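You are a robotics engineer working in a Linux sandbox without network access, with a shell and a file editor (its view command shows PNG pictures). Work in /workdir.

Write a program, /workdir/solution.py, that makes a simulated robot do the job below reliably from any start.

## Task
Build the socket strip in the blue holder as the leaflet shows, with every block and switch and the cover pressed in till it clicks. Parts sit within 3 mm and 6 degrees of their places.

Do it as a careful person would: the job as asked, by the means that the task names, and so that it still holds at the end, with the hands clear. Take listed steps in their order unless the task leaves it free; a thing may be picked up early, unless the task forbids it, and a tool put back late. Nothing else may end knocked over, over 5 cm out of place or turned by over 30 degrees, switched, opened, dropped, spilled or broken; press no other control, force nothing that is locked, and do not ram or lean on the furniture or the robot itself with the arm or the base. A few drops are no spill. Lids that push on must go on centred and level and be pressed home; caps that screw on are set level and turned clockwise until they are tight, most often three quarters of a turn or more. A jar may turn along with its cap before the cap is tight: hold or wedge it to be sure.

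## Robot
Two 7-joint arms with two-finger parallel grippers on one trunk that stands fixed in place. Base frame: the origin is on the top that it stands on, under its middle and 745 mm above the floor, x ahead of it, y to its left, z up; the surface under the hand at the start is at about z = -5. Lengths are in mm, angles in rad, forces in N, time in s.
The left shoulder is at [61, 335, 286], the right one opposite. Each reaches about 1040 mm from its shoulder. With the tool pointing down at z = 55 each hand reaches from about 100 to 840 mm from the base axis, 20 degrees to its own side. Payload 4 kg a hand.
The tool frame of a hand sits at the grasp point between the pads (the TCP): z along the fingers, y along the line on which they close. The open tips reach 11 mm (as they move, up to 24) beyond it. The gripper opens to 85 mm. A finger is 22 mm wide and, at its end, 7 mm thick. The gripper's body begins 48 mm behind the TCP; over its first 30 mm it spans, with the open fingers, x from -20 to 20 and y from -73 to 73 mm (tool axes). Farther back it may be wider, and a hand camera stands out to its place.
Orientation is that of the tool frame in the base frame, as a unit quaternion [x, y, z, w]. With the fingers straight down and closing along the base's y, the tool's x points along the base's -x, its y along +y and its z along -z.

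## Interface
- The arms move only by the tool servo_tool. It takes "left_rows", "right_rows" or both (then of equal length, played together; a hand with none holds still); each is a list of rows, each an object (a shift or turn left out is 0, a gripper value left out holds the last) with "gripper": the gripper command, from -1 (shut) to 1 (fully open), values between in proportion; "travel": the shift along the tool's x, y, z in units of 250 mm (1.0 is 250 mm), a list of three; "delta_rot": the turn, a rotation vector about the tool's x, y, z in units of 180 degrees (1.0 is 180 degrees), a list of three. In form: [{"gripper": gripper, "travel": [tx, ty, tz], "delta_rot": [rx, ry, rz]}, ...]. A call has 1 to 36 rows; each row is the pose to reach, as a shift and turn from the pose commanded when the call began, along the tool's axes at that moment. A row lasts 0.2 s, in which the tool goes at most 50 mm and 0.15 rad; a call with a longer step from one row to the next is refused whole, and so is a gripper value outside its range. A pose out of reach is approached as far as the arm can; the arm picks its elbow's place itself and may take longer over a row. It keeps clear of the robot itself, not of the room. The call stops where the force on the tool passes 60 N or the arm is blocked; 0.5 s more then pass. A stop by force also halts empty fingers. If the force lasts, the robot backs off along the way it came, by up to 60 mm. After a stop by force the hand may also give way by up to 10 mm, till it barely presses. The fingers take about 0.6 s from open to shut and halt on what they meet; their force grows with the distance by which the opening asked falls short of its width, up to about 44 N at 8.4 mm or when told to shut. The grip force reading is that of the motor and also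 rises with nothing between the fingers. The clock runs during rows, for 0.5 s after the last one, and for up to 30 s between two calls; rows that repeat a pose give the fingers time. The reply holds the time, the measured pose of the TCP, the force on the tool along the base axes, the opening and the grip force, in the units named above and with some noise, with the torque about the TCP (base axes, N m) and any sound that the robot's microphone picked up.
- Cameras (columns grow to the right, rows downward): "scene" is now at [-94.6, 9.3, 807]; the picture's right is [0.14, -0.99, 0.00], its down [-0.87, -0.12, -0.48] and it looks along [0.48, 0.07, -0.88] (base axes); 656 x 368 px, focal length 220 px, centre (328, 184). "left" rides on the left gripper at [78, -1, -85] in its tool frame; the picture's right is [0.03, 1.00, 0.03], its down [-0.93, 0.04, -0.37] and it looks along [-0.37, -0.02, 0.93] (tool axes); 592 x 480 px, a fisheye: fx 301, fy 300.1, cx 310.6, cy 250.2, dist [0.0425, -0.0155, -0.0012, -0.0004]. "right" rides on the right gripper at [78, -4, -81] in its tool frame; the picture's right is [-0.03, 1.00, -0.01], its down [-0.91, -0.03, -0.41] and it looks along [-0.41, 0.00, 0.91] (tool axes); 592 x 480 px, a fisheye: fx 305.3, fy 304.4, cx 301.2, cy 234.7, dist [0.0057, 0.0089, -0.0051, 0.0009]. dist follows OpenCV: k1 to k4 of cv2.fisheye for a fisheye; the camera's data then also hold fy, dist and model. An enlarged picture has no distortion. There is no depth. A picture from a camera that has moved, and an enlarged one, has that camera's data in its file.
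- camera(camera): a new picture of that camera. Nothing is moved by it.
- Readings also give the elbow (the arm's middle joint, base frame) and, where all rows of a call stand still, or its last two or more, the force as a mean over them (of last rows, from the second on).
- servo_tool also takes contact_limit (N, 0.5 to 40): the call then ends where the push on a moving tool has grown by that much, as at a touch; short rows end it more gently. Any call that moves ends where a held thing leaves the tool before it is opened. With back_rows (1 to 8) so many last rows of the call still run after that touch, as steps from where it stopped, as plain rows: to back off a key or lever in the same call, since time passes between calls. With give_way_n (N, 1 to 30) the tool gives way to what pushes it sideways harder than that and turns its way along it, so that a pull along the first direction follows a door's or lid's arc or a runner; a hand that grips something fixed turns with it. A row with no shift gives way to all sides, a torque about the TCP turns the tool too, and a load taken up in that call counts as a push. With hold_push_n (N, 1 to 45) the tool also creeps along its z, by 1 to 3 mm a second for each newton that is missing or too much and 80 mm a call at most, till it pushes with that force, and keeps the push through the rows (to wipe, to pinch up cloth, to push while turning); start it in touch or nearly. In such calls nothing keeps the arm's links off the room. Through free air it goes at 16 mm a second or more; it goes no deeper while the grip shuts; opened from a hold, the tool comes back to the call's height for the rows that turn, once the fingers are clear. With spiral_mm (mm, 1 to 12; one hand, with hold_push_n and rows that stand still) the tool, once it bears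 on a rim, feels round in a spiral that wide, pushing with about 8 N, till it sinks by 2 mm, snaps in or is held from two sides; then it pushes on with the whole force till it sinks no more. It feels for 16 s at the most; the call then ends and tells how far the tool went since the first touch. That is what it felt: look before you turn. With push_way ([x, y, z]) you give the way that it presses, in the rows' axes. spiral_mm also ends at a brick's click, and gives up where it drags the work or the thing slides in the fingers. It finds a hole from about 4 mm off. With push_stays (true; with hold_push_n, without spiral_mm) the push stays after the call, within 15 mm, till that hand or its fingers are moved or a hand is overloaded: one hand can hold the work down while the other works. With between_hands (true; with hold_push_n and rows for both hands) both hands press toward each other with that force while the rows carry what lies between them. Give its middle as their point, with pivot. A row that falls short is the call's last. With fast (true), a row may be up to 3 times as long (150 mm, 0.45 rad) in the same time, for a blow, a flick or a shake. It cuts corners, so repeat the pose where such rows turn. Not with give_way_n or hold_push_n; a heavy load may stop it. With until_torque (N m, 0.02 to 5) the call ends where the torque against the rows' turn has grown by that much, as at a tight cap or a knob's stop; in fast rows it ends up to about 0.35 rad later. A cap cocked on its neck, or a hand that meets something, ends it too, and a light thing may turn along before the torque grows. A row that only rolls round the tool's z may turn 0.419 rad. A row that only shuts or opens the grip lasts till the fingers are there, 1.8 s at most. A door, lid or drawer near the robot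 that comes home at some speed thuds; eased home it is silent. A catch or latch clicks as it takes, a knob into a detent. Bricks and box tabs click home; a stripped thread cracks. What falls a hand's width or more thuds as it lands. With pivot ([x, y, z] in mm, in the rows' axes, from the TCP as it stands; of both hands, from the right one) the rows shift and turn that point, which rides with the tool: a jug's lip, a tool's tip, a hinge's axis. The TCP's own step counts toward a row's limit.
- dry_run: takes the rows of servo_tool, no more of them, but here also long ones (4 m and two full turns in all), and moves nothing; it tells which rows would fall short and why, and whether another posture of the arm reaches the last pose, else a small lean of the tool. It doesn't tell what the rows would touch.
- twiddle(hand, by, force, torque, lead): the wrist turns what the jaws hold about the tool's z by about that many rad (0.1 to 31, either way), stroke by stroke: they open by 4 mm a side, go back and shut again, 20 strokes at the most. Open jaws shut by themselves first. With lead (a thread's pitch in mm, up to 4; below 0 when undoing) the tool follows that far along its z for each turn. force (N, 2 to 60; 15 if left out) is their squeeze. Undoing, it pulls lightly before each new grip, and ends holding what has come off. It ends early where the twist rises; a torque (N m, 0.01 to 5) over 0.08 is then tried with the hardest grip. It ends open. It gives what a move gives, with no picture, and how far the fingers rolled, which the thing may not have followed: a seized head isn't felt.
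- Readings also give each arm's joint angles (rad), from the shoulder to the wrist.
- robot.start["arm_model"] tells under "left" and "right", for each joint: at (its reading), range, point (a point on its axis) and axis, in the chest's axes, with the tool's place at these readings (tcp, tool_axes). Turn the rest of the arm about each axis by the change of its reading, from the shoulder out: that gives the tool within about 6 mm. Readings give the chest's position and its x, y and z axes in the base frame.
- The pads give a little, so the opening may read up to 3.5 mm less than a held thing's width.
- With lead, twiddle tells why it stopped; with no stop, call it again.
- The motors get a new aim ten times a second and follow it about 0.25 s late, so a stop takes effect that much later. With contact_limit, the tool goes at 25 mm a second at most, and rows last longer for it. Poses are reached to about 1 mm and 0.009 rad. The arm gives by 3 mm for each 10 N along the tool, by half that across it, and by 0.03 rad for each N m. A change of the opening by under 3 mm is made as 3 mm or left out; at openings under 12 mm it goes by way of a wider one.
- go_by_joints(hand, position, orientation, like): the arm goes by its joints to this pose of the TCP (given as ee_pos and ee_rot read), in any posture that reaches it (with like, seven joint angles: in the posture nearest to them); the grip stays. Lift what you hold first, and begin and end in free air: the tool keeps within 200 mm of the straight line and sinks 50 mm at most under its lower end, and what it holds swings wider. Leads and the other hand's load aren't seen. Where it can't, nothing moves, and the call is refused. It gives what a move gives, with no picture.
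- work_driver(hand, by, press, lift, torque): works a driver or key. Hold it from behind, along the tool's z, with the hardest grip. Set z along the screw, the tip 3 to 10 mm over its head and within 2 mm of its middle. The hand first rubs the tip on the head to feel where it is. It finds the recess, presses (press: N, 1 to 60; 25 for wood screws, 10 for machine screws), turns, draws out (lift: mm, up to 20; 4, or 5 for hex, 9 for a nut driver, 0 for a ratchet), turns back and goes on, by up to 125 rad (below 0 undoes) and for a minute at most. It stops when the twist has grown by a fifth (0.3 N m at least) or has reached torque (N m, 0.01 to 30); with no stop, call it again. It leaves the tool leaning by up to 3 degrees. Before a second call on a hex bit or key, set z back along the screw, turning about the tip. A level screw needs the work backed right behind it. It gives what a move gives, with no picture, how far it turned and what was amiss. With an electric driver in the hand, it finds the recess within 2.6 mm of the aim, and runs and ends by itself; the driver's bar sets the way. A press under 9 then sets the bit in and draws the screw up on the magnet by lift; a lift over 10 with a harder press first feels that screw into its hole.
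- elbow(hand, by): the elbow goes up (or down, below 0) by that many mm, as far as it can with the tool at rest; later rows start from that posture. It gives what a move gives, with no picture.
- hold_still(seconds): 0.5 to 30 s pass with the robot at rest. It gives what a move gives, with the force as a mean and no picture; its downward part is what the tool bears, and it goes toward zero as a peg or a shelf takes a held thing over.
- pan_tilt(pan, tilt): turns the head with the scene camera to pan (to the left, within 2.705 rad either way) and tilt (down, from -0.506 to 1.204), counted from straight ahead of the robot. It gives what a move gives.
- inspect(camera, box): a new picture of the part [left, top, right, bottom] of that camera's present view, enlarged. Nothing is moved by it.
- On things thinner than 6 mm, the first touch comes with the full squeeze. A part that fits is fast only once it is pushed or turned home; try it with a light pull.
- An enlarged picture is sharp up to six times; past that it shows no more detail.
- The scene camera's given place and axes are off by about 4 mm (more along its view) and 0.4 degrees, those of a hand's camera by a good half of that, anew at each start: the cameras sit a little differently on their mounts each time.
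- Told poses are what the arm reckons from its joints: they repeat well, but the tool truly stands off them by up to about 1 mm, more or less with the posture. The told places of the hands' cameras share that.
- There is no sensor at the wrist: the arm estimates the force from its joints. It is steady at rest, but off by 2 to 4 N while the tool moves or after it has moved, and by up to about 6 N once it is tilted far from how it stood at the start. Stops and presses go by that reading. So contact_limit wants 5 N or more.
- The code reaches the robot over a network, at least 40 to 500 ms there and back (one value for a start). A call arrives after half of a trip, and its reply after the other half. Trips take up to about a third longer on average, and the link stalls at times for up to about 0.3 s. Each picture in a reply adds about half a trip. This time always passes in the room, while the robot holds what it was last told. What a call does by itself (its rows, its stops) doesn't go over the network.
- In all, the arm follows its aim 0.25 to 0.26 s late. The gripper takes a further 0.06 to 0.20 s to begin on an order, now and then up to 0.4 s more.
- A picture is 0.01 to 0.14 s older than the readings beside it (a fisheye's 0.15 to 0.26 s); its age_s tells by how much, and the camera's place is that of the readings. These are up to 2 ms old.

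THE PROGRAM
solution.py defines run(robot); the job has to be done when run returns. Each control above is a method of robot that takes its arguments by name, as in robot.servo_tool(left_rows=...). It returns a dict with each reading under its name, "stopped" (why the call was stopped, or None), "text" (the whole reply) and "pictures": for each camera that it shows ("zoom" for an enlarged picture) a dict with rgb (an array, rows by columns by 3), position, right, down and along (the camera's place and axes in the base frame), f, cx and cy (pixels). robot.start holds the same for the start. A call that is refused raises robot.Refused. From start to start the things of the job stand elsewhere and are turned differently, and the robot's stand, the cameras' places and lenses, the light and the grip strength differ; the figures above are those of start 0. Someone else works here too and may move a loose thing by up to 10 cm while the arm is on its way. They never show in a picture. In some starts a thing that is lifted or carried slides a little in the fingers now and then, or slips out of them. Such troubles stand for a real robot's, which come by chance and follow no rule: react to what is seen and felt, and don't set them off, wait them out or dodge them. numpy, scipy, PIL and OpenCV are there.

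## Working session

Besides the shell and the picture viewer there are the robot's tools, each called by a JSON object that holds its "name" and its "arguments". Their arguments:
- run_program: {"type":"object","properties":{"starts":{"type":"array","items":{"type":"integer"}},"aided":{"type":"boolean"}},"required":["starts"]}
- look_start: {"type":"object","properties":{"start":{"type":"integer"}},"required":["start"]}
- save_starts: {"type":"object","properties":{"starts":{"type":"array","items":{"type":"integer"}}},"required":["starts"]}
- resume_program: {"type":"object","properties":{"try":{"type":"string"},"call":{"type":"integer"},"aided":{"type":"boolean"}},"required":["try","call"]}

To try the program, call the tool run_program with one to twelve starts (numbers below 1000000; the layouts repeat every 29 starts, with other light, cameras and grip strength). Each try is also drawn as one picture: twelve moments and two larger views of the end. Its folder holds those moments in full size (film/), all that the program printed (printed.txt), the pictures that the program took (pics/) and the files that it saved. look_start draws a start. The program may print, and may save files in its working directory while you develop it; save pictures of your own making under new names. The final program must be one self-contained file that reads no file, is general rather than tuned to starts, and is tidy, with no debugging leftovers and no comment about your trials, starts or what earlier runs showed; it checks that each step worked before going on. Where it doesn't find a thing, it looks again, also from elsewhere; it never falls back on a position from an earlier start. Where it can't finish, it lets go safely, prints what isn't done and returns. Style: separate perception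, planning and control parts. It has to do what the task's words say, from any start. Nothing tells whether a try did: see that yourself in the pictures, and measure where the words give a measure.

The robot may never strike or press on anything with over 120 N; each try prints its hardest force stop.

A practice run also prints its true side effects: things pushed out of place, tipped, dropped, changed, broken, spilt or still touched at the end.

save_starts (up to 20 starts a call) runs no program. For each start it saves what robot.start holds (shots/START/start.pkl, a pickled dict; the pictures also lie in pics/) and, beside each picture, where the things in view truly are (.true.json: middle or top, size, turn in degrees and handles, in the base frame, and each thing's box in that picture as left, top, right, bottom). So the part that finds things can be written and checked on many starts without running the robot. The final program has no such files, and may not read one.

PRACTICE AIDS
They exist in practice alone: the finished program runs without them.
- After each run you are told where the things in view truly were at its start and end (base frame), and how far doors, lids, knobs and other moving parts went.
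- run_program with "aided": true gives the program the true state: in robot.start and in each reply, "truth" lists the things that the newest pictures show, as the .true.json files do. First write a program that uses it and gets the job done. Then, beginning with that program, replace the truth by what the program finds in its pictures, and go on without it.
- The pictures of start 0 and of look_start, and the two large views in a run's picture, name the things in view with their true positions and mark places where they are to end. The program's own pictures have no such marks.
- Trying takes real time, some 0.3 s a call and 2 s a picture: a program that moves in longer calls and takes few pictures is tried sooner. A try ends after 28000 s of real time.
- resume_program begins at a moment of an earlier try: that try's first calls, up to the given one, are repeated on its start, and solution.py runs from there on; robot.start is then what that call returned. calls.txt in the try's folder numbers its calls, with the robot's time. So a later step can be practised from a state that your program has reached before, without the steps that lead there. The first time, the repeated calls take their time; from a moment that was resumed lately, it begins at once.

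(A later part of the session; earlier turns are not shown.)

```bash
cd /workdir && cat src/55_plan.py
```

```text
# ======================================================================
# Planning: grasps and carries
# ======================================================================

BEHIND_MAST = Box.between((-900, -15, -100), (-30, 15, 1500))
LEAST_ENTRY, GAP_BETWEEN_ARMS = 3.3, 8.0
PRESS_LEANS = (0, 7, -7, 14, -14, 20, -20, 27, -27, 34, -34, 40, -40)
ENTRY_DEPTHS = {"rail": 10.0, "cover": 8.0}
CARRY_COST, CHANGE_OF_HANDS_COST, TOPPLING_COST, AVERSION = 30.0, 12.0, 60.0, 20.0
MOST_STATES = 600

# Where the camera stands for a survey, where it looks and how the hand is turned; an idle arm waits at its last.
SURVEY_HEIGHT = 430.0
STATIONS = {"right": [((330, -60), (350, -110), 70), ((220, -130), (180, -70), -70),
                      ((320, -380), (330, -300), -70), ((300, -600), (280, -420), 0)],
            "left": [((340, 130), (370, 130), -70), ((220, 130), (190, 80), 70), ((330, 400), (350, 380), 70),
                     ((340, 400), (290, 420), -60), ((240, 620), (240, 480), 0)]}

# How far the middle of the fingertips goes past a part's face, and by what share of a leaning pad's dip less.
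BITES = ((12.0, 0.0), (6.5, 0.5), (4.0, 0.8))
LEAST_PATCH, PATCH_COST = 30.0, 700.0

# The angles of the fingers to a part's faces, each with the cosine from which on a face counts as met.
SLANTS = [*product((0, 10, 20, 27, 33, 40, 50, 57, 63, 70, 80), [0.7]), *product((27, 40, 50, 63), [0.4])]


class Grasp:
    """A way for one hand to hold a part; hold is the tool's pose in the part's frame.

    A tight grasp opens the fingers less and lets them brush past other things."""

    def __init__(self, side, hold, width, cost=0.0, tight=False):
        self.side, self.hold, self.width, self.cost, self.tight = side, hold, width, cost, tight
        self.opening, self.least_gap = (width + 5, 0.05) if tight else (max(width + 10, 13), 1.5)


class Visit:
    """A hand coming down to a part's pose with a grasp, from the posture q above it."""

    def __init__(self, grasp, pose, q, into_seat=False):
        self.grasp, self.pose, self.q, self.into_seat = grasp, pose, q, into_seat

    def room(self, space, tool, least):
        """The clearance of the hand, open and shut, on its way down to a tool pose; -1 if under least."""
        gap = space.descent(tool, np.sign(self.q[5]), self.grasp.opening, least)
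        return gap if gap < 0 else min(gap, space.descent(tool, np.sign(self.q[5]), self.grasp.width, least))


def grasps_of(shape, tight):
    """Grasps across each axis of a box-like part that leave room for the table; the less the pads cover, the dearer."""
    corners = np.concatenate([box.corners() for box in shape.solids])
    middle, half = (corners.max(0) + corners.min(0)) / 2, shape.half
    pad = grid(np.arange(0.5 - PAD_HALF_WIDTH, PAD_HALF_WIDTH), [0], -np.arange(0.5, 16)).reshape(-1, 3)
    offsets = shape.offsets() if shape.long else (0, 4.5, -4.5) + (7, -7) * int(shape.slender)
    for axis, sign, quarters, (angle, facing), (depth, share), offset in product(
            range(3), (1, -1), range(4), SLANTS, BITES if tight else BITES[:-1], offsets):
        closing, width = np.eye(3)[axis] * sign, np.ptp(corners[:, axis])
        approach = turn(np.eye(3)[axis] * np.radians(90 * quarters + angle))[:, axis - 1]
        corner, met = PAD_HALF_WIDTH * np.sqrt(np.maximum(1 - approach ** 2, 0)), (np.abs(approach) > facing) & (half < 40)
        depths = np.minimum(depth - share * corner * (met.sum() == 1), 2 * half - 2.3 - corner)
        tips = np.where(met, np.sign(approach) * (depths - half), offset * EX)
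        tips[axis] = middle[axis]
        if width < FULL_OPENING - 10 and offset in (0, tips[0]):
            R = np.array([np.cross(closing, approach), closing, approach]).T
            patch = (np.abs(tips + pad @ R.T) < np.maximum(half - CHAMFER, 0.5)).all(1).sum()
            if patch > LEAST_PATCH:
                cost = PATCH_COST / patch + (1, 0, 10)[axis] + (offset / 12) ** 2 + abs(offset) / 4
                yield from (Grasp(side, Pose(tips - approach * tip_reach(width), R), width, cost, tight) for side in SIDES)


def lean_of(tool):
    """The angle in degrees between the fingers and straight down."""
    return np.degrees(np.arccos(np.clip(-tool.R[2, 2], -1, 1)))


def effort(start, goal):
    return 2.0 * np.abs(goal - start).max() + stride(start, goal) / 600


def entry_height(part, scale):
    """How far above its seat a part is when its foot is level with the rim of the base."""
    return RIM_Z * scale + part.shape.half[2] - part.seat.p[2]


class Planner:
    """Chooses hands, grasps and postures from the arms' present postures and what is on the bench."""

    def __init__(self, bench, arms):
        self.bench, self.arms = bench, arms
        self.shunned, self.out_of_reach = [], []

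    @cached_property
    def waiting(self):
        return {side: self.station(side, *STATIONS[side][-1]) for side in SIDES}

    def station(self, side, eye, target, yaw):
        """The posture for a view of a survey, swung round the shoulder till it is well clear of the wall; or None."""
        arm, wall = self.arms[side], self.bench.wall
        q = arm.chain.posture(viewpoint(arm.mount, np.array([*eye, SURVEY_HEIGHT]), (*target, 0), np.radians(yaw)), 1)
        space = Space(arm.chain, [WALL.grown(20).placed(wall)], Clutter(), self.bench.table_z)
        swung = [q + angle * np.eye(7)[0] for angle in sorted(np.linspace(-1.6, 1.6, 33), key=abs) if q is not None]
        return next((q for q in swung if space.clearance(q, FULL_OPENING) > 10), None)

    def other(self, side):
        return self.arms[SIDES[side == "left"]]

    def is_waiting(self, arm):
        return arm.tool.gap(arm.chain.tool(self.waiting[arm.side]))[0] < 10

    def space(self, side, but=(), other_q=None):
        """The room for one arm, with the other one waiting unless its posture is given."""
        other = self.other(side)
        solids = [Box(box.pose, box.half, box.radius + GAP_BETWEEN_ARMS)
                  for box in other.chain.solids(self.waiting[other.side] if other_q is None else other_q)]
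        solids += [box.grown((2, 2, 0)) for part in self.bench.blocks if part.seated and part not in but
                   for box in part.solids()]
        solids += [*MAST, BEHIND_MAST, WALL.placed(self.bench.wall), *self.bench.solids(but)]
        return Space(self.arms[side].chain, solids, self.bench.clutter, self.bench.table_z)

    def postures(self, side, tool, after=None):
        """The postures that reach a tool pose, each with the cost of getting there now or after a visit."""
        if after and after.grasp.side == side:
            start, cost = after.q, 0.0
        else:
            start, cost = self.arms[side].q, CHANGE_OF_HANDS_COST * bool(after or not self.is_waiting(self.other(side)))
        found = (self.arms[side].chain.posture(tool, bend) for bend in (1, -1))
        return [(cost + effort(start, q) + self.aversion(side, q), q) for q in found if q is not None and abs(q[5]) > 0.25]

    def shun(self, side, q):
        """Makes a posture dearer, so that another try goes about it in another way."""
        self.shunned.append((side, q))

    def aversion(self, side, q):
        return sum(AVERSION for whose, bad in self.shunned + self.out_of_reach * 10
                   if whose == side and np.abs(q[:len(bad)] - bad).max() < 0.12)

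    def rests(self, part, space):
        """Poses in which a block can be set down on a free spot, near its way to the base."""
        if part not in self.bench.blocks:
            return []
        spots, goal = self.bench.clutter.spots, self.bench.seat_of(part).p
        room = np.minimum(space.gaps(spots + 8 * EZ), space.gaps(spots + 60 * EZ))
        detour = np.linalg.norm(spots - part.pose.p, axis=1) + np.linalg.norm(spots - goal, axis=1)
        merit, chosen = np.minimum(room, 80) - 0.06 * detour, []
        for spot in spots[room > 38][np.argsort(-merit[room > 38])]:
            if len(chosen) < 10 and all(np.linalg.norm(spot - other) > 90 for other in chosen):
                chosen.append(spot)
        faces = [Pose(R=self.bench.base.pose.R @ turn(axis * QUARTER)) for axis in (0 * EX, EX, -EX, EY, -EY)]
        return [rest for face in faces for spot in chosen
                for rest in yaws(45, rest=face.moved(spot).raised(np.abs(face.R[2]) @ part.shape.half))]

    def hazard(self, space, part, visit):
        """The cost of a visit's lack of room; infinite if the hand does not fit.

        Near tall things the way may have to lead high over them. A slender block may topple out of its seat's mouth
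        unless the fingers have room to take it all the way in."""
        tool, least = visit.pose @ visit.grasp.hold, visit.grasp.least_gap / (1 + visit.into_seat)
        cost = max(0.0, 160 - space.gaps(visit.pose.p + [200 * EZ])[0]) / 6
        if visit.into_seat:
            cost = TOPPLING_COST * (part.shape.slender and visit.room(space, tool, least) < least)
            tool = tool.raised(entry_height(part, self.bench.scale) - LEAST_ENTRY)
        gap = visit.room(space, tool, least)
        return np.inf if gap < least else cost + max(0.0, 7 - gap) * (0.5 if visit.into_seat else 2)

    def visits(self, grasp, pose, after, into_seat=False):
        """The visits that a grasp allows to a pose, each with its cost."""
        _, slant, down = pose.R[2] @ grasp.hold.R
        if abs(slant) < 0.65 and down < (-0.75 if into_seat else -0.4):
            tool = overhead(pose @ grasp.hold, self.bench.table_z)
            cost = (lean_of(tool) / 10) ** 2 * (5 if into_seat else 0.2 if down < -0.6 else 0.8)
            for travel, q in self.postures(grasp.side, tool, after):
                yield cost + (CARRY_COST + grasp.cost) / 2 + travel, Visit(grasp, pose, q, into_seat)

    def route(self, part, tight):
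        """The cheapest chain of visits, taking and leaving by turns, that brings a part into its seat.

        A stray block is first set down on the table, where it can be told which end is its top."""
        spaces = {side: self.space(side, [part]) for side in SIDES}
        grasps, rests = list(grasps_of(part.shape, tight)), self.rests(part, spaces["left"])
        seats, last_costs = yaws(180, rest=self.bench.seat_of(part))[part.kind == "cover":], {}
        for grasp, seat in product(grasps, seats):
            for cost, visit in self.visits(grasp, seat, None, True):
                cost += self.hazard(spaces[grasp.side], part, visit)
                if cost < last_costs.get(grasp, np.inf):
                    last_costs[grasp] = cost

        def may_finish(chain):
            return chain[-1].grasp in last_costs and not (len(chain) == 1 and part.stray and rests)

        def next_visits(chain):
            last = chain[-1] if chain else None
            if len(chain) % 2:
                options = [(last.grasp, pose) for pose in rests + seats * may_finish(chain)]
            else:
                options = [(grasp, last.pose if last else part.pose) for grasp in grasps]
            return [step for grasp, pose in options for step in self.visits(grasp, pose, last, pose in seats)]

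        def still_to_pay(chain):
            last = chain[-1]
            if last.into_seat or len(chain) % 2 and may_finish(chain):
                return 0.0 if last.into_seat else last_costs[last.grasp]
            if len(chain) % 2:
                carries = 1 + np.searchsorted((66, 156), lean_of(last.grasp.hold))
            else:
                carries = 1.5 - round(last.pose.R[2, 2])
            return min(last_costs.values()) + 1.7 * CARRY_COST * carries

        order, done = count(), set()
        queue = [(0.0, next(order), 0.0, [], True)]
        while last_costs and queue and len(done) < MOST_STATES:
            _, _, cost, chain, checked = heappop(queue)
            state = chain and (chain[-1].grasp if len(chain) % 2 else chain[-1].pose) or None
            if state in done:
                continue
            if not checked:
                steps = [(self.hazard(spaces[chain[-1].grasp.side], part, chain[-1]), chain)]
            elif chain and chain[-1].into_seat:
                log('route',part,cost,len(done),[(v.grasp.side[0],round(lean_of(v.pose@v.grasp.hold)),round(v.grasp.width),int(v.grasp.cost),*v.pose.p[:2].round().astype(int).tolist()) for v in chain])  #dbg
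                return chain
            else:
                done.add(state)
                steps = [(extra, chain + [visit]) for extra, visit in next_visits(chain)]
            for extra, longer in steps:
                if extra < np.inf:
                    heappush(queue, (cost + extra + still_to_pay(longer), next(order), cost + extra, longer, not checked))
        return None

    def lowest(self, grasp, tool, heights):
        """The first of some heights over a tool pose at which the fingers have room to let go, or None."""
        space = self.space(grasp.side)
        fingers = np.concatenate([box.surface(3) for opening in (grasp.width, grasp.opening)
                                  for box in finger_boxes(opening)[:4]])
        for height in heights:
            points = tool.raised(height)(fingers)
            if space.room(as_balls(points, 0)) > -1 and points[:, 2].min() > self.bench.table_z:
                return height
        return None

    def aside(self, visit):
        """A tool pose beside that of a visit, from which the camera sees past what the hand holds."""
        space = self.space(visit.grasp.side)
        tool = space.chain.tool(visit.q)
        poses = [tool.moved(tool.R[:, 1] * shift) for shift in (60, -60, 45, -45, 30, -30)]
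        return next((pose for pose in poses if space.descent(pose, np.sign(visit.q[5]), FULL_OPENING, 8) > 0), tool)

    def press(self, thing):
        """The visit that presses on a thing in its seat with the fingertips, or None.

        On wide things they straddle the pockets. An arm that reaches far gives too much for a firm press."""
        pose, options = self.bench.seat_of(thing), []
        spaces = {side: self.space(side, self.bench.kit) for side in SIDES}
        top = max(box.corners()[:, 2].max() for box in thing.shape.solids)
        width = 40 * self.bench.scale if thing in (self.bench.base, self.bench.cover) else 0.0
        rests = yaws(45 if thing in self.bench.blocks else 180)
        for side, rest, lean, offset in product(SIDES, rests, PRESS_LEANS, thing.shape.offsets()):
            R = rest.R @ turn(EY * np.radians(lean)) @ FINGERS_DOWN
            lowest = EZ * tip_reach(width) - EX * PAD_HALF_WIDTH * np.sign(lean and R[2, 0])
            grasp = Grasp(side, Pose(EX * offset + EZ * top - R @ lowest, R), width)
            reach = np.linalg.norm((pose.p - self.arms[side].chain.shoulder)[:2])
            strain = (lean / 10) ** 2 * 8 + (offset / 6) ** 2 + max(0.0, reach - 420) / 4 + 40 * abs(R[0, 1] * R[1, 1])
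            options += [(cost + strain, Visit(grasp, pose, q))
                        for cost, q in self.postures(side, overhead(pose @ grasp.hold, self.bench.table_z))]
        for _, visit in sorted(options, key=lambda option: option[0]):
            if spaces[visit.grasp.side].descent(pose @ visit.grasp.hold, np.sign(visit.q[5]), width, 2.0) > 0:
                log('press', visit.grasp.side, lean_of(visit.grasp.hold), visit.grasp.hold(FINGERTIPS))  #dbg
                return visit
        return None

    def outlook(self, point, sights):
        """Side and posture from which a camera sees a point from one of some offsets, unhindered if it can; or None."""
        options = []
        for side, sight, yaw in product(SIDES, sights, np.radians(range(0, 360, 45))):
            tool = viewpoint(self.arms[side].mount, point + sight, point, yaw)
            options += [(cost + lean_of(tool) / 20, side, q, sight) for cost, q in self.postures(side, tool)]
        for leeway, (_, side, q, sight) in product((15, -np.inf), sorted(options, key=lambda option: option[0])):
            space, ray = self.space(side), point + np.linspace(50 * unit(sight), sight, 30)
            stand = min(box.distance(ray).min() for box in self.arms[side].chain.stand(q))
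            if stand > 15 and space.gaps(ray).min() > leeway and space.clearance(q, FULL_OPENING) > 20:
                return side, q
        return None
```

```bash
cd /workdir && cat src/35_search.py
```

```text
# ======================================================================
# Perception: finding things
# ======================================================================

TABLE_LOW, TABLE_HIGH = np.array([-40, -620]), np.array([680, 780])
NOMINAL_TABLE_Z = -5.0
LEAST_LIKENESS, GOOD_LIKENESS = 0.42, 0.5


def table_places(step, z, low=TABLE_LOW, high=TABLE_HIGH):
    return grid(np.arange(low[0], high[0], step), np.arange(low[1], high[1], step), [z])[:, :, 0]


def table_grey(views):
    """The colour that some views give to the table between the arms."""
    places = table_places(8, NOMINAL_TABLE_Z, (40, -250), (280, 250))
    colours = [view.sample(view.project(places))[view.shows(places)] for view in views]
    return np.median(np.vstack([PLAIN_GREY, *colours]), 0) + 1


def wall_evidence(view, places, span):
    """For each place 1 where a view turns greener within span rows and else stays alike, -1 where it shows the floor."""
    colours, seen = np.log(view.sample(view.project(places)) + 5), view.shows(places)
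    red, green, blue = np.moveaxis(colours[span:] - colours[:-span], -1, 0)
    alike = seen[:-span] & (np.abs(green) < 0.5) & (np.abs(red - blue) < 0.18)
    greener = cv2.erode(np.clip((green - np.maximum(red, blue)) / 0.05 - 0.5, 0, 1) * alike, np.ones((3, 2)))
    return (greener - (colours[span:, :, 0] > colours[span:, :, 2] + 0.8)) * seen[span:]


def find_wall(views):
    """The frame on the line where the table meets the green wall behind it, with x into the wall; or None."""
    lines = []
    for rest in yaws(1, 160):
        places = rest(grid(range(300, 1000, 6), range(-900, 901, 20), [NOMINAL_TABLE_Z])[:, :, 0])
        lengths = 20 * sum(wall_evidence(view, places, 6).sum(1) for view in views)
        lines.append((lengths.max(), rest.moved(places[lengths.argmax()].mean(0))))
    length, wall = max(lines, key=lambda line: line[0])
    log('wall', length, wall.p, np.degrees(heading(wall.R[:, 0])), max(l for l, p in lines if p.gap(wall)[0] > 120))  #dbg
    return wall if length > 300 else None


def yaws(step, span=360, rest=Pose()):
    """A pose turned about the vertical in steps of some degrees."""
    return [rest.turned(EZ * angle) for angle in np.radians(np.arange(-span / 2, span / 2, step))]


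def sharpest(views, point, count):
    showing = [view for view in views if view.shows(point[None], 15 * view.density(point))[0]]
    return sorted(showing, key=lambda view: -view.density(point))[:count]


def paint_cover(views, paint, places):
    """For each place the share of a paint (given by its number) in the views that show the place."""
    seen = np.array([view.shows(places) for view in views])
    shares = np.array([view.read(view.paints, paint, places) for view in views])
    return ((shares * seen).sum(0) / (seen.sum(0) + 0.5)).astype(np.float32)


def paint_peaks(views, shape, z, count):
    """The few poses at the height z in which the paints on top of a long, flat thing fit best."""
    step, margin = 4.0, 60
    places = table_places(step, z)
    (rows, columns), covers, peaks = places.shape[:2], {}, []
    for paint in set(shape.dabs[:, 6]):
        cover = paint_cover(views, paint, places + EZ * shape.dabs[0, 2])
        expanses = cv2.morphologyEx(cv2.GaussianBlur(cover, (0, 0), 1.5), cv2.MORPH_OPEN, disc(13))
        covers[paint] = np.pad(cv2.GaussianBlur(cover, (0, 0), 0.6) - expanses, margin)
    for rest in yaws(2):
        corners = np.round(rest(shape.dabs[:, :3])[:, :2] / step).astype(int) + margin
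        score = sum(covers[paint][i:i + rows, j:j + columns] for (i, j), paint in zip(corners, shape.dabs[:, 6]))
        for _ in range(count):
            i, j = np.unravel_index(score.argmax(), score.shape)
            peaks.append((score[i, j], rest.moved(places[i, j])))
            score[max(i - 4, 0):i + 5, max(j - 4, 0):j + 5] = 0
    chosen = []
    for _, pose in sorted(peaks, key=lambda peak: -peak[0]):
        if len(chosen) < count and all(np.greater(pose.gap(other), (16, 0.2)).any() for other in chosen):
            chosen.append(pose)
    return chosen


class Template:
    """Some edges and the dabs of a shape in each of several rests (poses over the origin)."""

    def __init__(self, shape, rests):
        edges = shape.edges[::len(shape.edges) // 120 + 1]
        self.count = len(rests)
        self.edges = Edges.join(edges.placed(rest) for rest in rests)
        self.dabs = np.concatenate([np.hstack([rest(shape.dabs[:, :3]), shape.dabs[:, 3:6] @ rest.R.T, shape.dabs[:, 6:]])
                                    for rest in rests])

    def scores(self, views, places, slack):
        """How well each rest fits the views at each of some places that lie close together."""
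        middle, sums, counts = places.mean(0), np.zeros((2, self.count, len(places))), np.zeros((2, self.count, 1))
        for view in views:
            eye, maps = view.camera.p - middle, view.evidence(slack * view.f[0] / view.camera.p[2])
            angles = np.round(heading(view.trace(self.edges, Pose(middle))[1].T) * DIRECTIONS / np.pi) % DIRECTIONS
            cues = [(self.edges.points, self.edges.facing(eye), len(PAINTS) + angles),
                    (self.dabs[:, :3], self.dabs[:, 3:6] @ unit(eye) > 0.25, self.dabs[:, 6])]
            for k, (points, facing, channels) in enumerate(cues):
                shown = facing & view.shows(points + middle, 15)
                owners = np.repeat(np.eye(self.count, dtype=np.float32), len(shown) // self.count, 1)[:, shown]
                sums[k] += owners @ view.sweep(maps, channels[shown], points[shown], places)
                counts[k] += owners.sum(1, keepdims=True)
        return (sums / (counts + [[[40]], [[2]]])).mean(0)


def rough_poses(views, shape, rests, places, slack):
    """For each patch of the places the best placement of a shape, the best first."""
    template, found = Template(shape, rests), []
    while len(places):
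        close = np.abs(places - places[0] - 30 * EX).max(1) < 36
        patch, places = places[close], places[~close]
        scores = template.scores(sharpest(views, patch.mean(0), 4), patch, slack)
        rest, place = np.unravel_index(scores.argmax(), scores.shape)
        found.append((scores.max(), rests[rest].moved(patch[place])))
    return [pose for _, pose in sorted(found, key=lambda entry: -entry[0])]


def fit_level(views, shape, pose, reaches, rise=0.0):
    """Refines the pose of a thing that rests on a level top."""
    shift, swivel = 2 * reaches[0], 2 * reaches[0] / np.linalg.norm(shape.half)

    def posed(x):
        return pose.turned(EZ * x[3]).moved(x[:3])

    x, share = fit_edges(views, lambda i, x: (shape.edges_in(views[i], posed(x)), posed(x)),
                         lambda i, x, points: posed(x)(points), (shift, shift, rise, swivel), reaches)
    return posed(x), share


def fit_free(views, shape, pose, reaches):
    """Refines the pose of a thing that may lie at any angle."""
    radii = np.sqrt(shape.half @ shape.half - shape.half ** 2)
    return fit_pose(views, shape, pose, reaches[0] / np.array([1, 1, 1, *radii]), reaches)[0]


def outline_match(views, shape, pose, reach=0.6):
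    """From 0 to 1, how many of the edges that a shape should show in a pose are there."""
    seen = [(view, shape.edges_in(view, pose)) for view in views]
    hits = [match_edges(view, edges, pose, reach)[2] for view, edges in seen if len(edges)]
    return np.concatenate([np.zeros(len(shape.edges) // 20), *hits]).mean()


def paint_match(views, shape, pose):
    """The paints of the dabs that a shape should show in a pose, and how much of each is there."""
    seen = [(view, shape.dabs_in(view, pose)) for view in views]
    return np.hstack([np.zeros((2, 0))] + [(dabs[:, 6], view.read(view.paints, dabs[:, 6], pose(dabs[:, :3])))
                                           for view, dabs in seen])


def likeness(views, shape, pose):
    """From 0 to 1, how well both the outline and the colours in the views agree with a pose."""
    return outline_match(views, shape, pose) * (0.2 + 0.8 * np.mean([0.5, *paint_match(views, shape, pose)[1]]))


def best_fit(views, shape, poses, reaches):
    """The likeness and pose of the best among some rough poses, after each is refined."""
    fits = [(-1.0, None)]
    for pose in poses:
        chosen = sharpest(views, pose.p, 5)
        pose = fit_level(chosen, shape, pose, reaches)[0]
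        fits.append((likeness(chosen, shape, pose), pose))
    return max(fits, key=lambda fit: fit[0])


def find_flat(views, shape, z, count=6):
    """Likeness and pose of a long, flat thing whose origin is at the height z."""
    return best_fit(views, shape, paint_peaks(views, shape, z, count), (8, 6, 4, 3, 2, 1.5))


def rough_base(views):
    """Likeness, pose and scale of the base in its blue holder."""
    return max(((*find_flat(views, base_shape().at_scale(scale), NOMINAL_TABLE_Z - TABLE_Z * scale, 2), scale)
                for scale in (0.9, 0.94, 0.98, 1.02, 1.06, 1.1)), key=lambda fit: fit[0])


def find_leaflet(views, base, wall, table_z):
    """Likeness and pose of the leaflet that stands between the base and the wall."""
    shape, rests = leaflet_shape(), yaws(3, 72, Pose(R=wall.R @ turn(EY * (LEAFLET_LEAN - QUARTER))))
    places = table_places(9, table_z).reshape(-1, 3)
    places = places[Box.between((120, -400, -99), (450, 400, 99)).placed(Pose(base.p, wall.R)).distance(places) < 0]
    return best_fit(views, shape, rough_poses(views, shape, rests, places, 6)[:6], (12, 8, 5, 3, 2))


def block_rests(shape):
    """Every way in which a block can rest on the table at the origin, in steps of 15 degrees."""
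    faces = [(Pose(), 180), (Pose().turned(EY * QUARTER), 360), (Pose().turned(EX * QUARTER), 360)]
    if shape.half[0] == shape.half[1]:
        faces.pop()
    return [rest for face, span in faces for rest in yaws(15, span, face.raised(np.abs(face.R[2]) @ shape.half))]


def bare_cover(views, places):
    """For each place on the table 1 where a view shows it bare, 0 where none does, a half where none shows it."""
    seen = np.array([view.shows(places) for view in views])
    bare = np.array([view.read(view.bare, 0, places) for view in views])
    return np.where(seen.any(0), (bare * seen).max(0), 0.5)


def standing_free(views, shape, pose):
    """The share of the table close round a block that is bare."""
    up = np.abs(pose.R[2]) > 0.7
    ring = shape.body.grown(np.where(up, -99, 7)).placed(pose).surface(5)
    ring = ring[shape.body.placed(pose).distance(ring) > 6]
    return bare_cover(views, ring - EZ * shape.half[up]).mean()


def island_map(views, places):
    """Which of the places (4 mm apart) have something small on them, with bare table round it."""
    bare = bare_cover(views, places).astype(np.float32)
    rings = [disc(radius) - np.pad(disc(radius - 1), 1) for radius in (6, 7, 9)]
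    free = np.max([cv2.filter2D(bare, -1, ring / ring.sum()) for ring in rings], 0)
    covered = np.max([(1 - view.read(view.bare, 0, places)) * view.shows(places) for view in views], 0)
    return (free > 0.6) & (cv2.blur(covered, (7, 7)) > 0.5)


def block_sightings(views, shape, paint, places, islands):
    """Likeness and pose for each of the places that may show a certain block."""
    cover = paint_cover(views, list(PAINTS).index(paint), places + EZ * 1.5 * shape.half.min())
    likely = places[islands & (cv2.dilate(cover, disc(5)) > 0.15)]
    fits = [best_fit(views, shape, [pose], (4, 3, 2, 1.5))
            for pose in rough_poses(views, shape, block_rests(shape), likely, 3)
            if standing_free(views, shape, pose) > 0.55]
    return [(score * standing_free(views, shape, pose), pose) for score, pose in fits]


def tumbles(shape, last):
    """Ways in which a fallen thing may lie, in groups that differ in their yaw; a long one keeps near its last heading."""
    if shape.long:
        return [yaws(2, 24, Pose(R=turn(EZ * heading(last.R[:, 0])) @ turn(EY * pitch) @ turn(EX * roll)))
                for pitch, roll in product((0, 0.04, -0.04), np.radians(range(-90, 90, 15)))]
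    ups = unit(np.tan(Box(Pose(), (2, 2, 2)).surface(1) * np.pi / 8) + 1e-6 * EX)
    return [yaws(15, rest=Pose(R=swing(up, EZ))) for up in ups[ups @ (1, 0.01, 0) > 0]]


def is_credible(views, shape, pose):
    """Whether each paint of a shape shows; what is all black needs a close outline, as holes look like it too."""
    paints, shares = paint_match(views, shape, pose)
    if set(paints) <= {list(PAINTS).index("black")} and outline_match(views, shape, pose) < 0.74:
        return False
    return all(np.mean([0.5, *shares[paints == paint]]) > 0.2 for paint in set(paints))


def stray_sightings(views, shape, last, places):
    """The poses, best first, in which a fallen thing seems to lie with its middle at one of some places."""
    if not shape.long:
        places = places[sum(paint_cover(views, paint, places) for paint in set(shape.dabs[:, 6])) > 0.5]
    fits = []
    for pose in [last] + [pose for rests in tumbles(shape, last) for pose in rough_poses(views, shape, rests, places, 3)[:4]]:
        pose = fit_free(views, shape, pose, CLOSE_REACHES)
        score = likeness(views, shape, pose)
        if score > GOOD_LIKENESS and is_credible(views, shape, pose):
            fits.append((score + 0.3 * mark_evidence(views, shape, pose, shape.marks), pose))
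    log('strays', len(places), sorted([round(float(s[0]), 2) for s in fits])[::-1][:8])  #dbg
    return [pose for _, pose in sorted(fits, key=lambda fit: -fit[0])]


def mark_evidence(views, shape, pose, marks):
    """Above 0 if those of the marks that should be seen in this pose are there, below 0 if they are missing."""
    seen = [(view, shape.edges_in(view, pose, marks)) for view in views]
    hits = np.concatenate([[]] + [match_edges(view, edges, pose, 0.5)[2] for view, edges in seen if len(edges)])
    return (hits - 0.3).sum() / (len(hits) + 10)


def sort_out_faces(views, shape, pose, trust):
    """The pose of a block after trying every way of laying it in the place where it was seen."""
    level, fits = pose.R[:, np.abs(pose.R[2]).argmin()], []
    foot = pose.p - EZ * (np.abs(pose.R[2]) @ shape.half)
    for tip, span in ((EX * 0, 180), (EX * np.pi, 180), (EY * QUARTER, 360), (EX * QUARTER, 360)):
        face = Pose(foot).turned(tip).turned(EZ * heading(level))
        for rest in yaws(90, span, face.raised(np.abs(face.R[2]) @ shape.half)):
            fit = fit_level(views, shape, rest, CLOSE_REACHES)[0]
            fit = min(fit, fit @ Pose(R=turn(EZ * np.pi)), key=lambda twin: twin.gap(pose)[1])
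            score = likeness(views, shape, fit)
            merit = score + 0.5 * mark_evidence(views, shape, fit, shape.marks) + trust * (fit.gap(pose)[1] < 0.5)
            fits.append((merit, score, fit))
    log('faces', sorted([(round(float(m), 2), round(float(s), 2), round(np.degrees(f.gap(pose)[1]))) for m, s, f in fits])[::-1][:3])  #dbg
    return max(fits, key=lambda fit: fit[0])[2]


def fit_hold(views, shape, hold):
    """The tool's pose in the frame of a held part, which may have slid between the pads, or None."""
    across, tool, fits = np.abs(hold.R[:, 1]), views[0].tool, []
    keep('hold', views, (shape, hold))  #dbg
    guesses = [(0.3, 0, 0, 0.1)] + [(2, shift, angle, 0.02 * (shift == angle))
                                    for shift, angle in product((0, 4, -4, 8, -8), (0, 0.2, -0.2))]
    for slack, shift, angle, bonus in guesses:
        spread = [*np.maximum(slack * (1 - across), 0.2), *(0.001 + across * slack / np.linalg.norm(shape.half))]
        start = tool @ Pose(EX * shift).turned(EY * angle * BLOCK_TOP / shape.half.max(), FINGERTIPS) @ hold.inverse()
        pose = fit_pose(views, shape, start, spread, CLOSE_REACHES[-2 if slack < 1 else 2:])[0]
        fits.append((outline_match(views, shape, pose, 0.3) + bonus, pose.inverse() @ tool))
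    log('hold', [(round(float(s), 2), (h.inverse().p - hold.inverse().p).round(1).tolist(), round(float(np.degrees(rotvec_of(h.R.T @ hold.R)[1])), 1)) for s, h in [fits[0], max(fits[1:], key=lambda f: f[0])]])  #dbg
    score, hold = max(fits, key=lambda fit: fit[0])
    return hold if score > LEAST_LIKENESS else None
```

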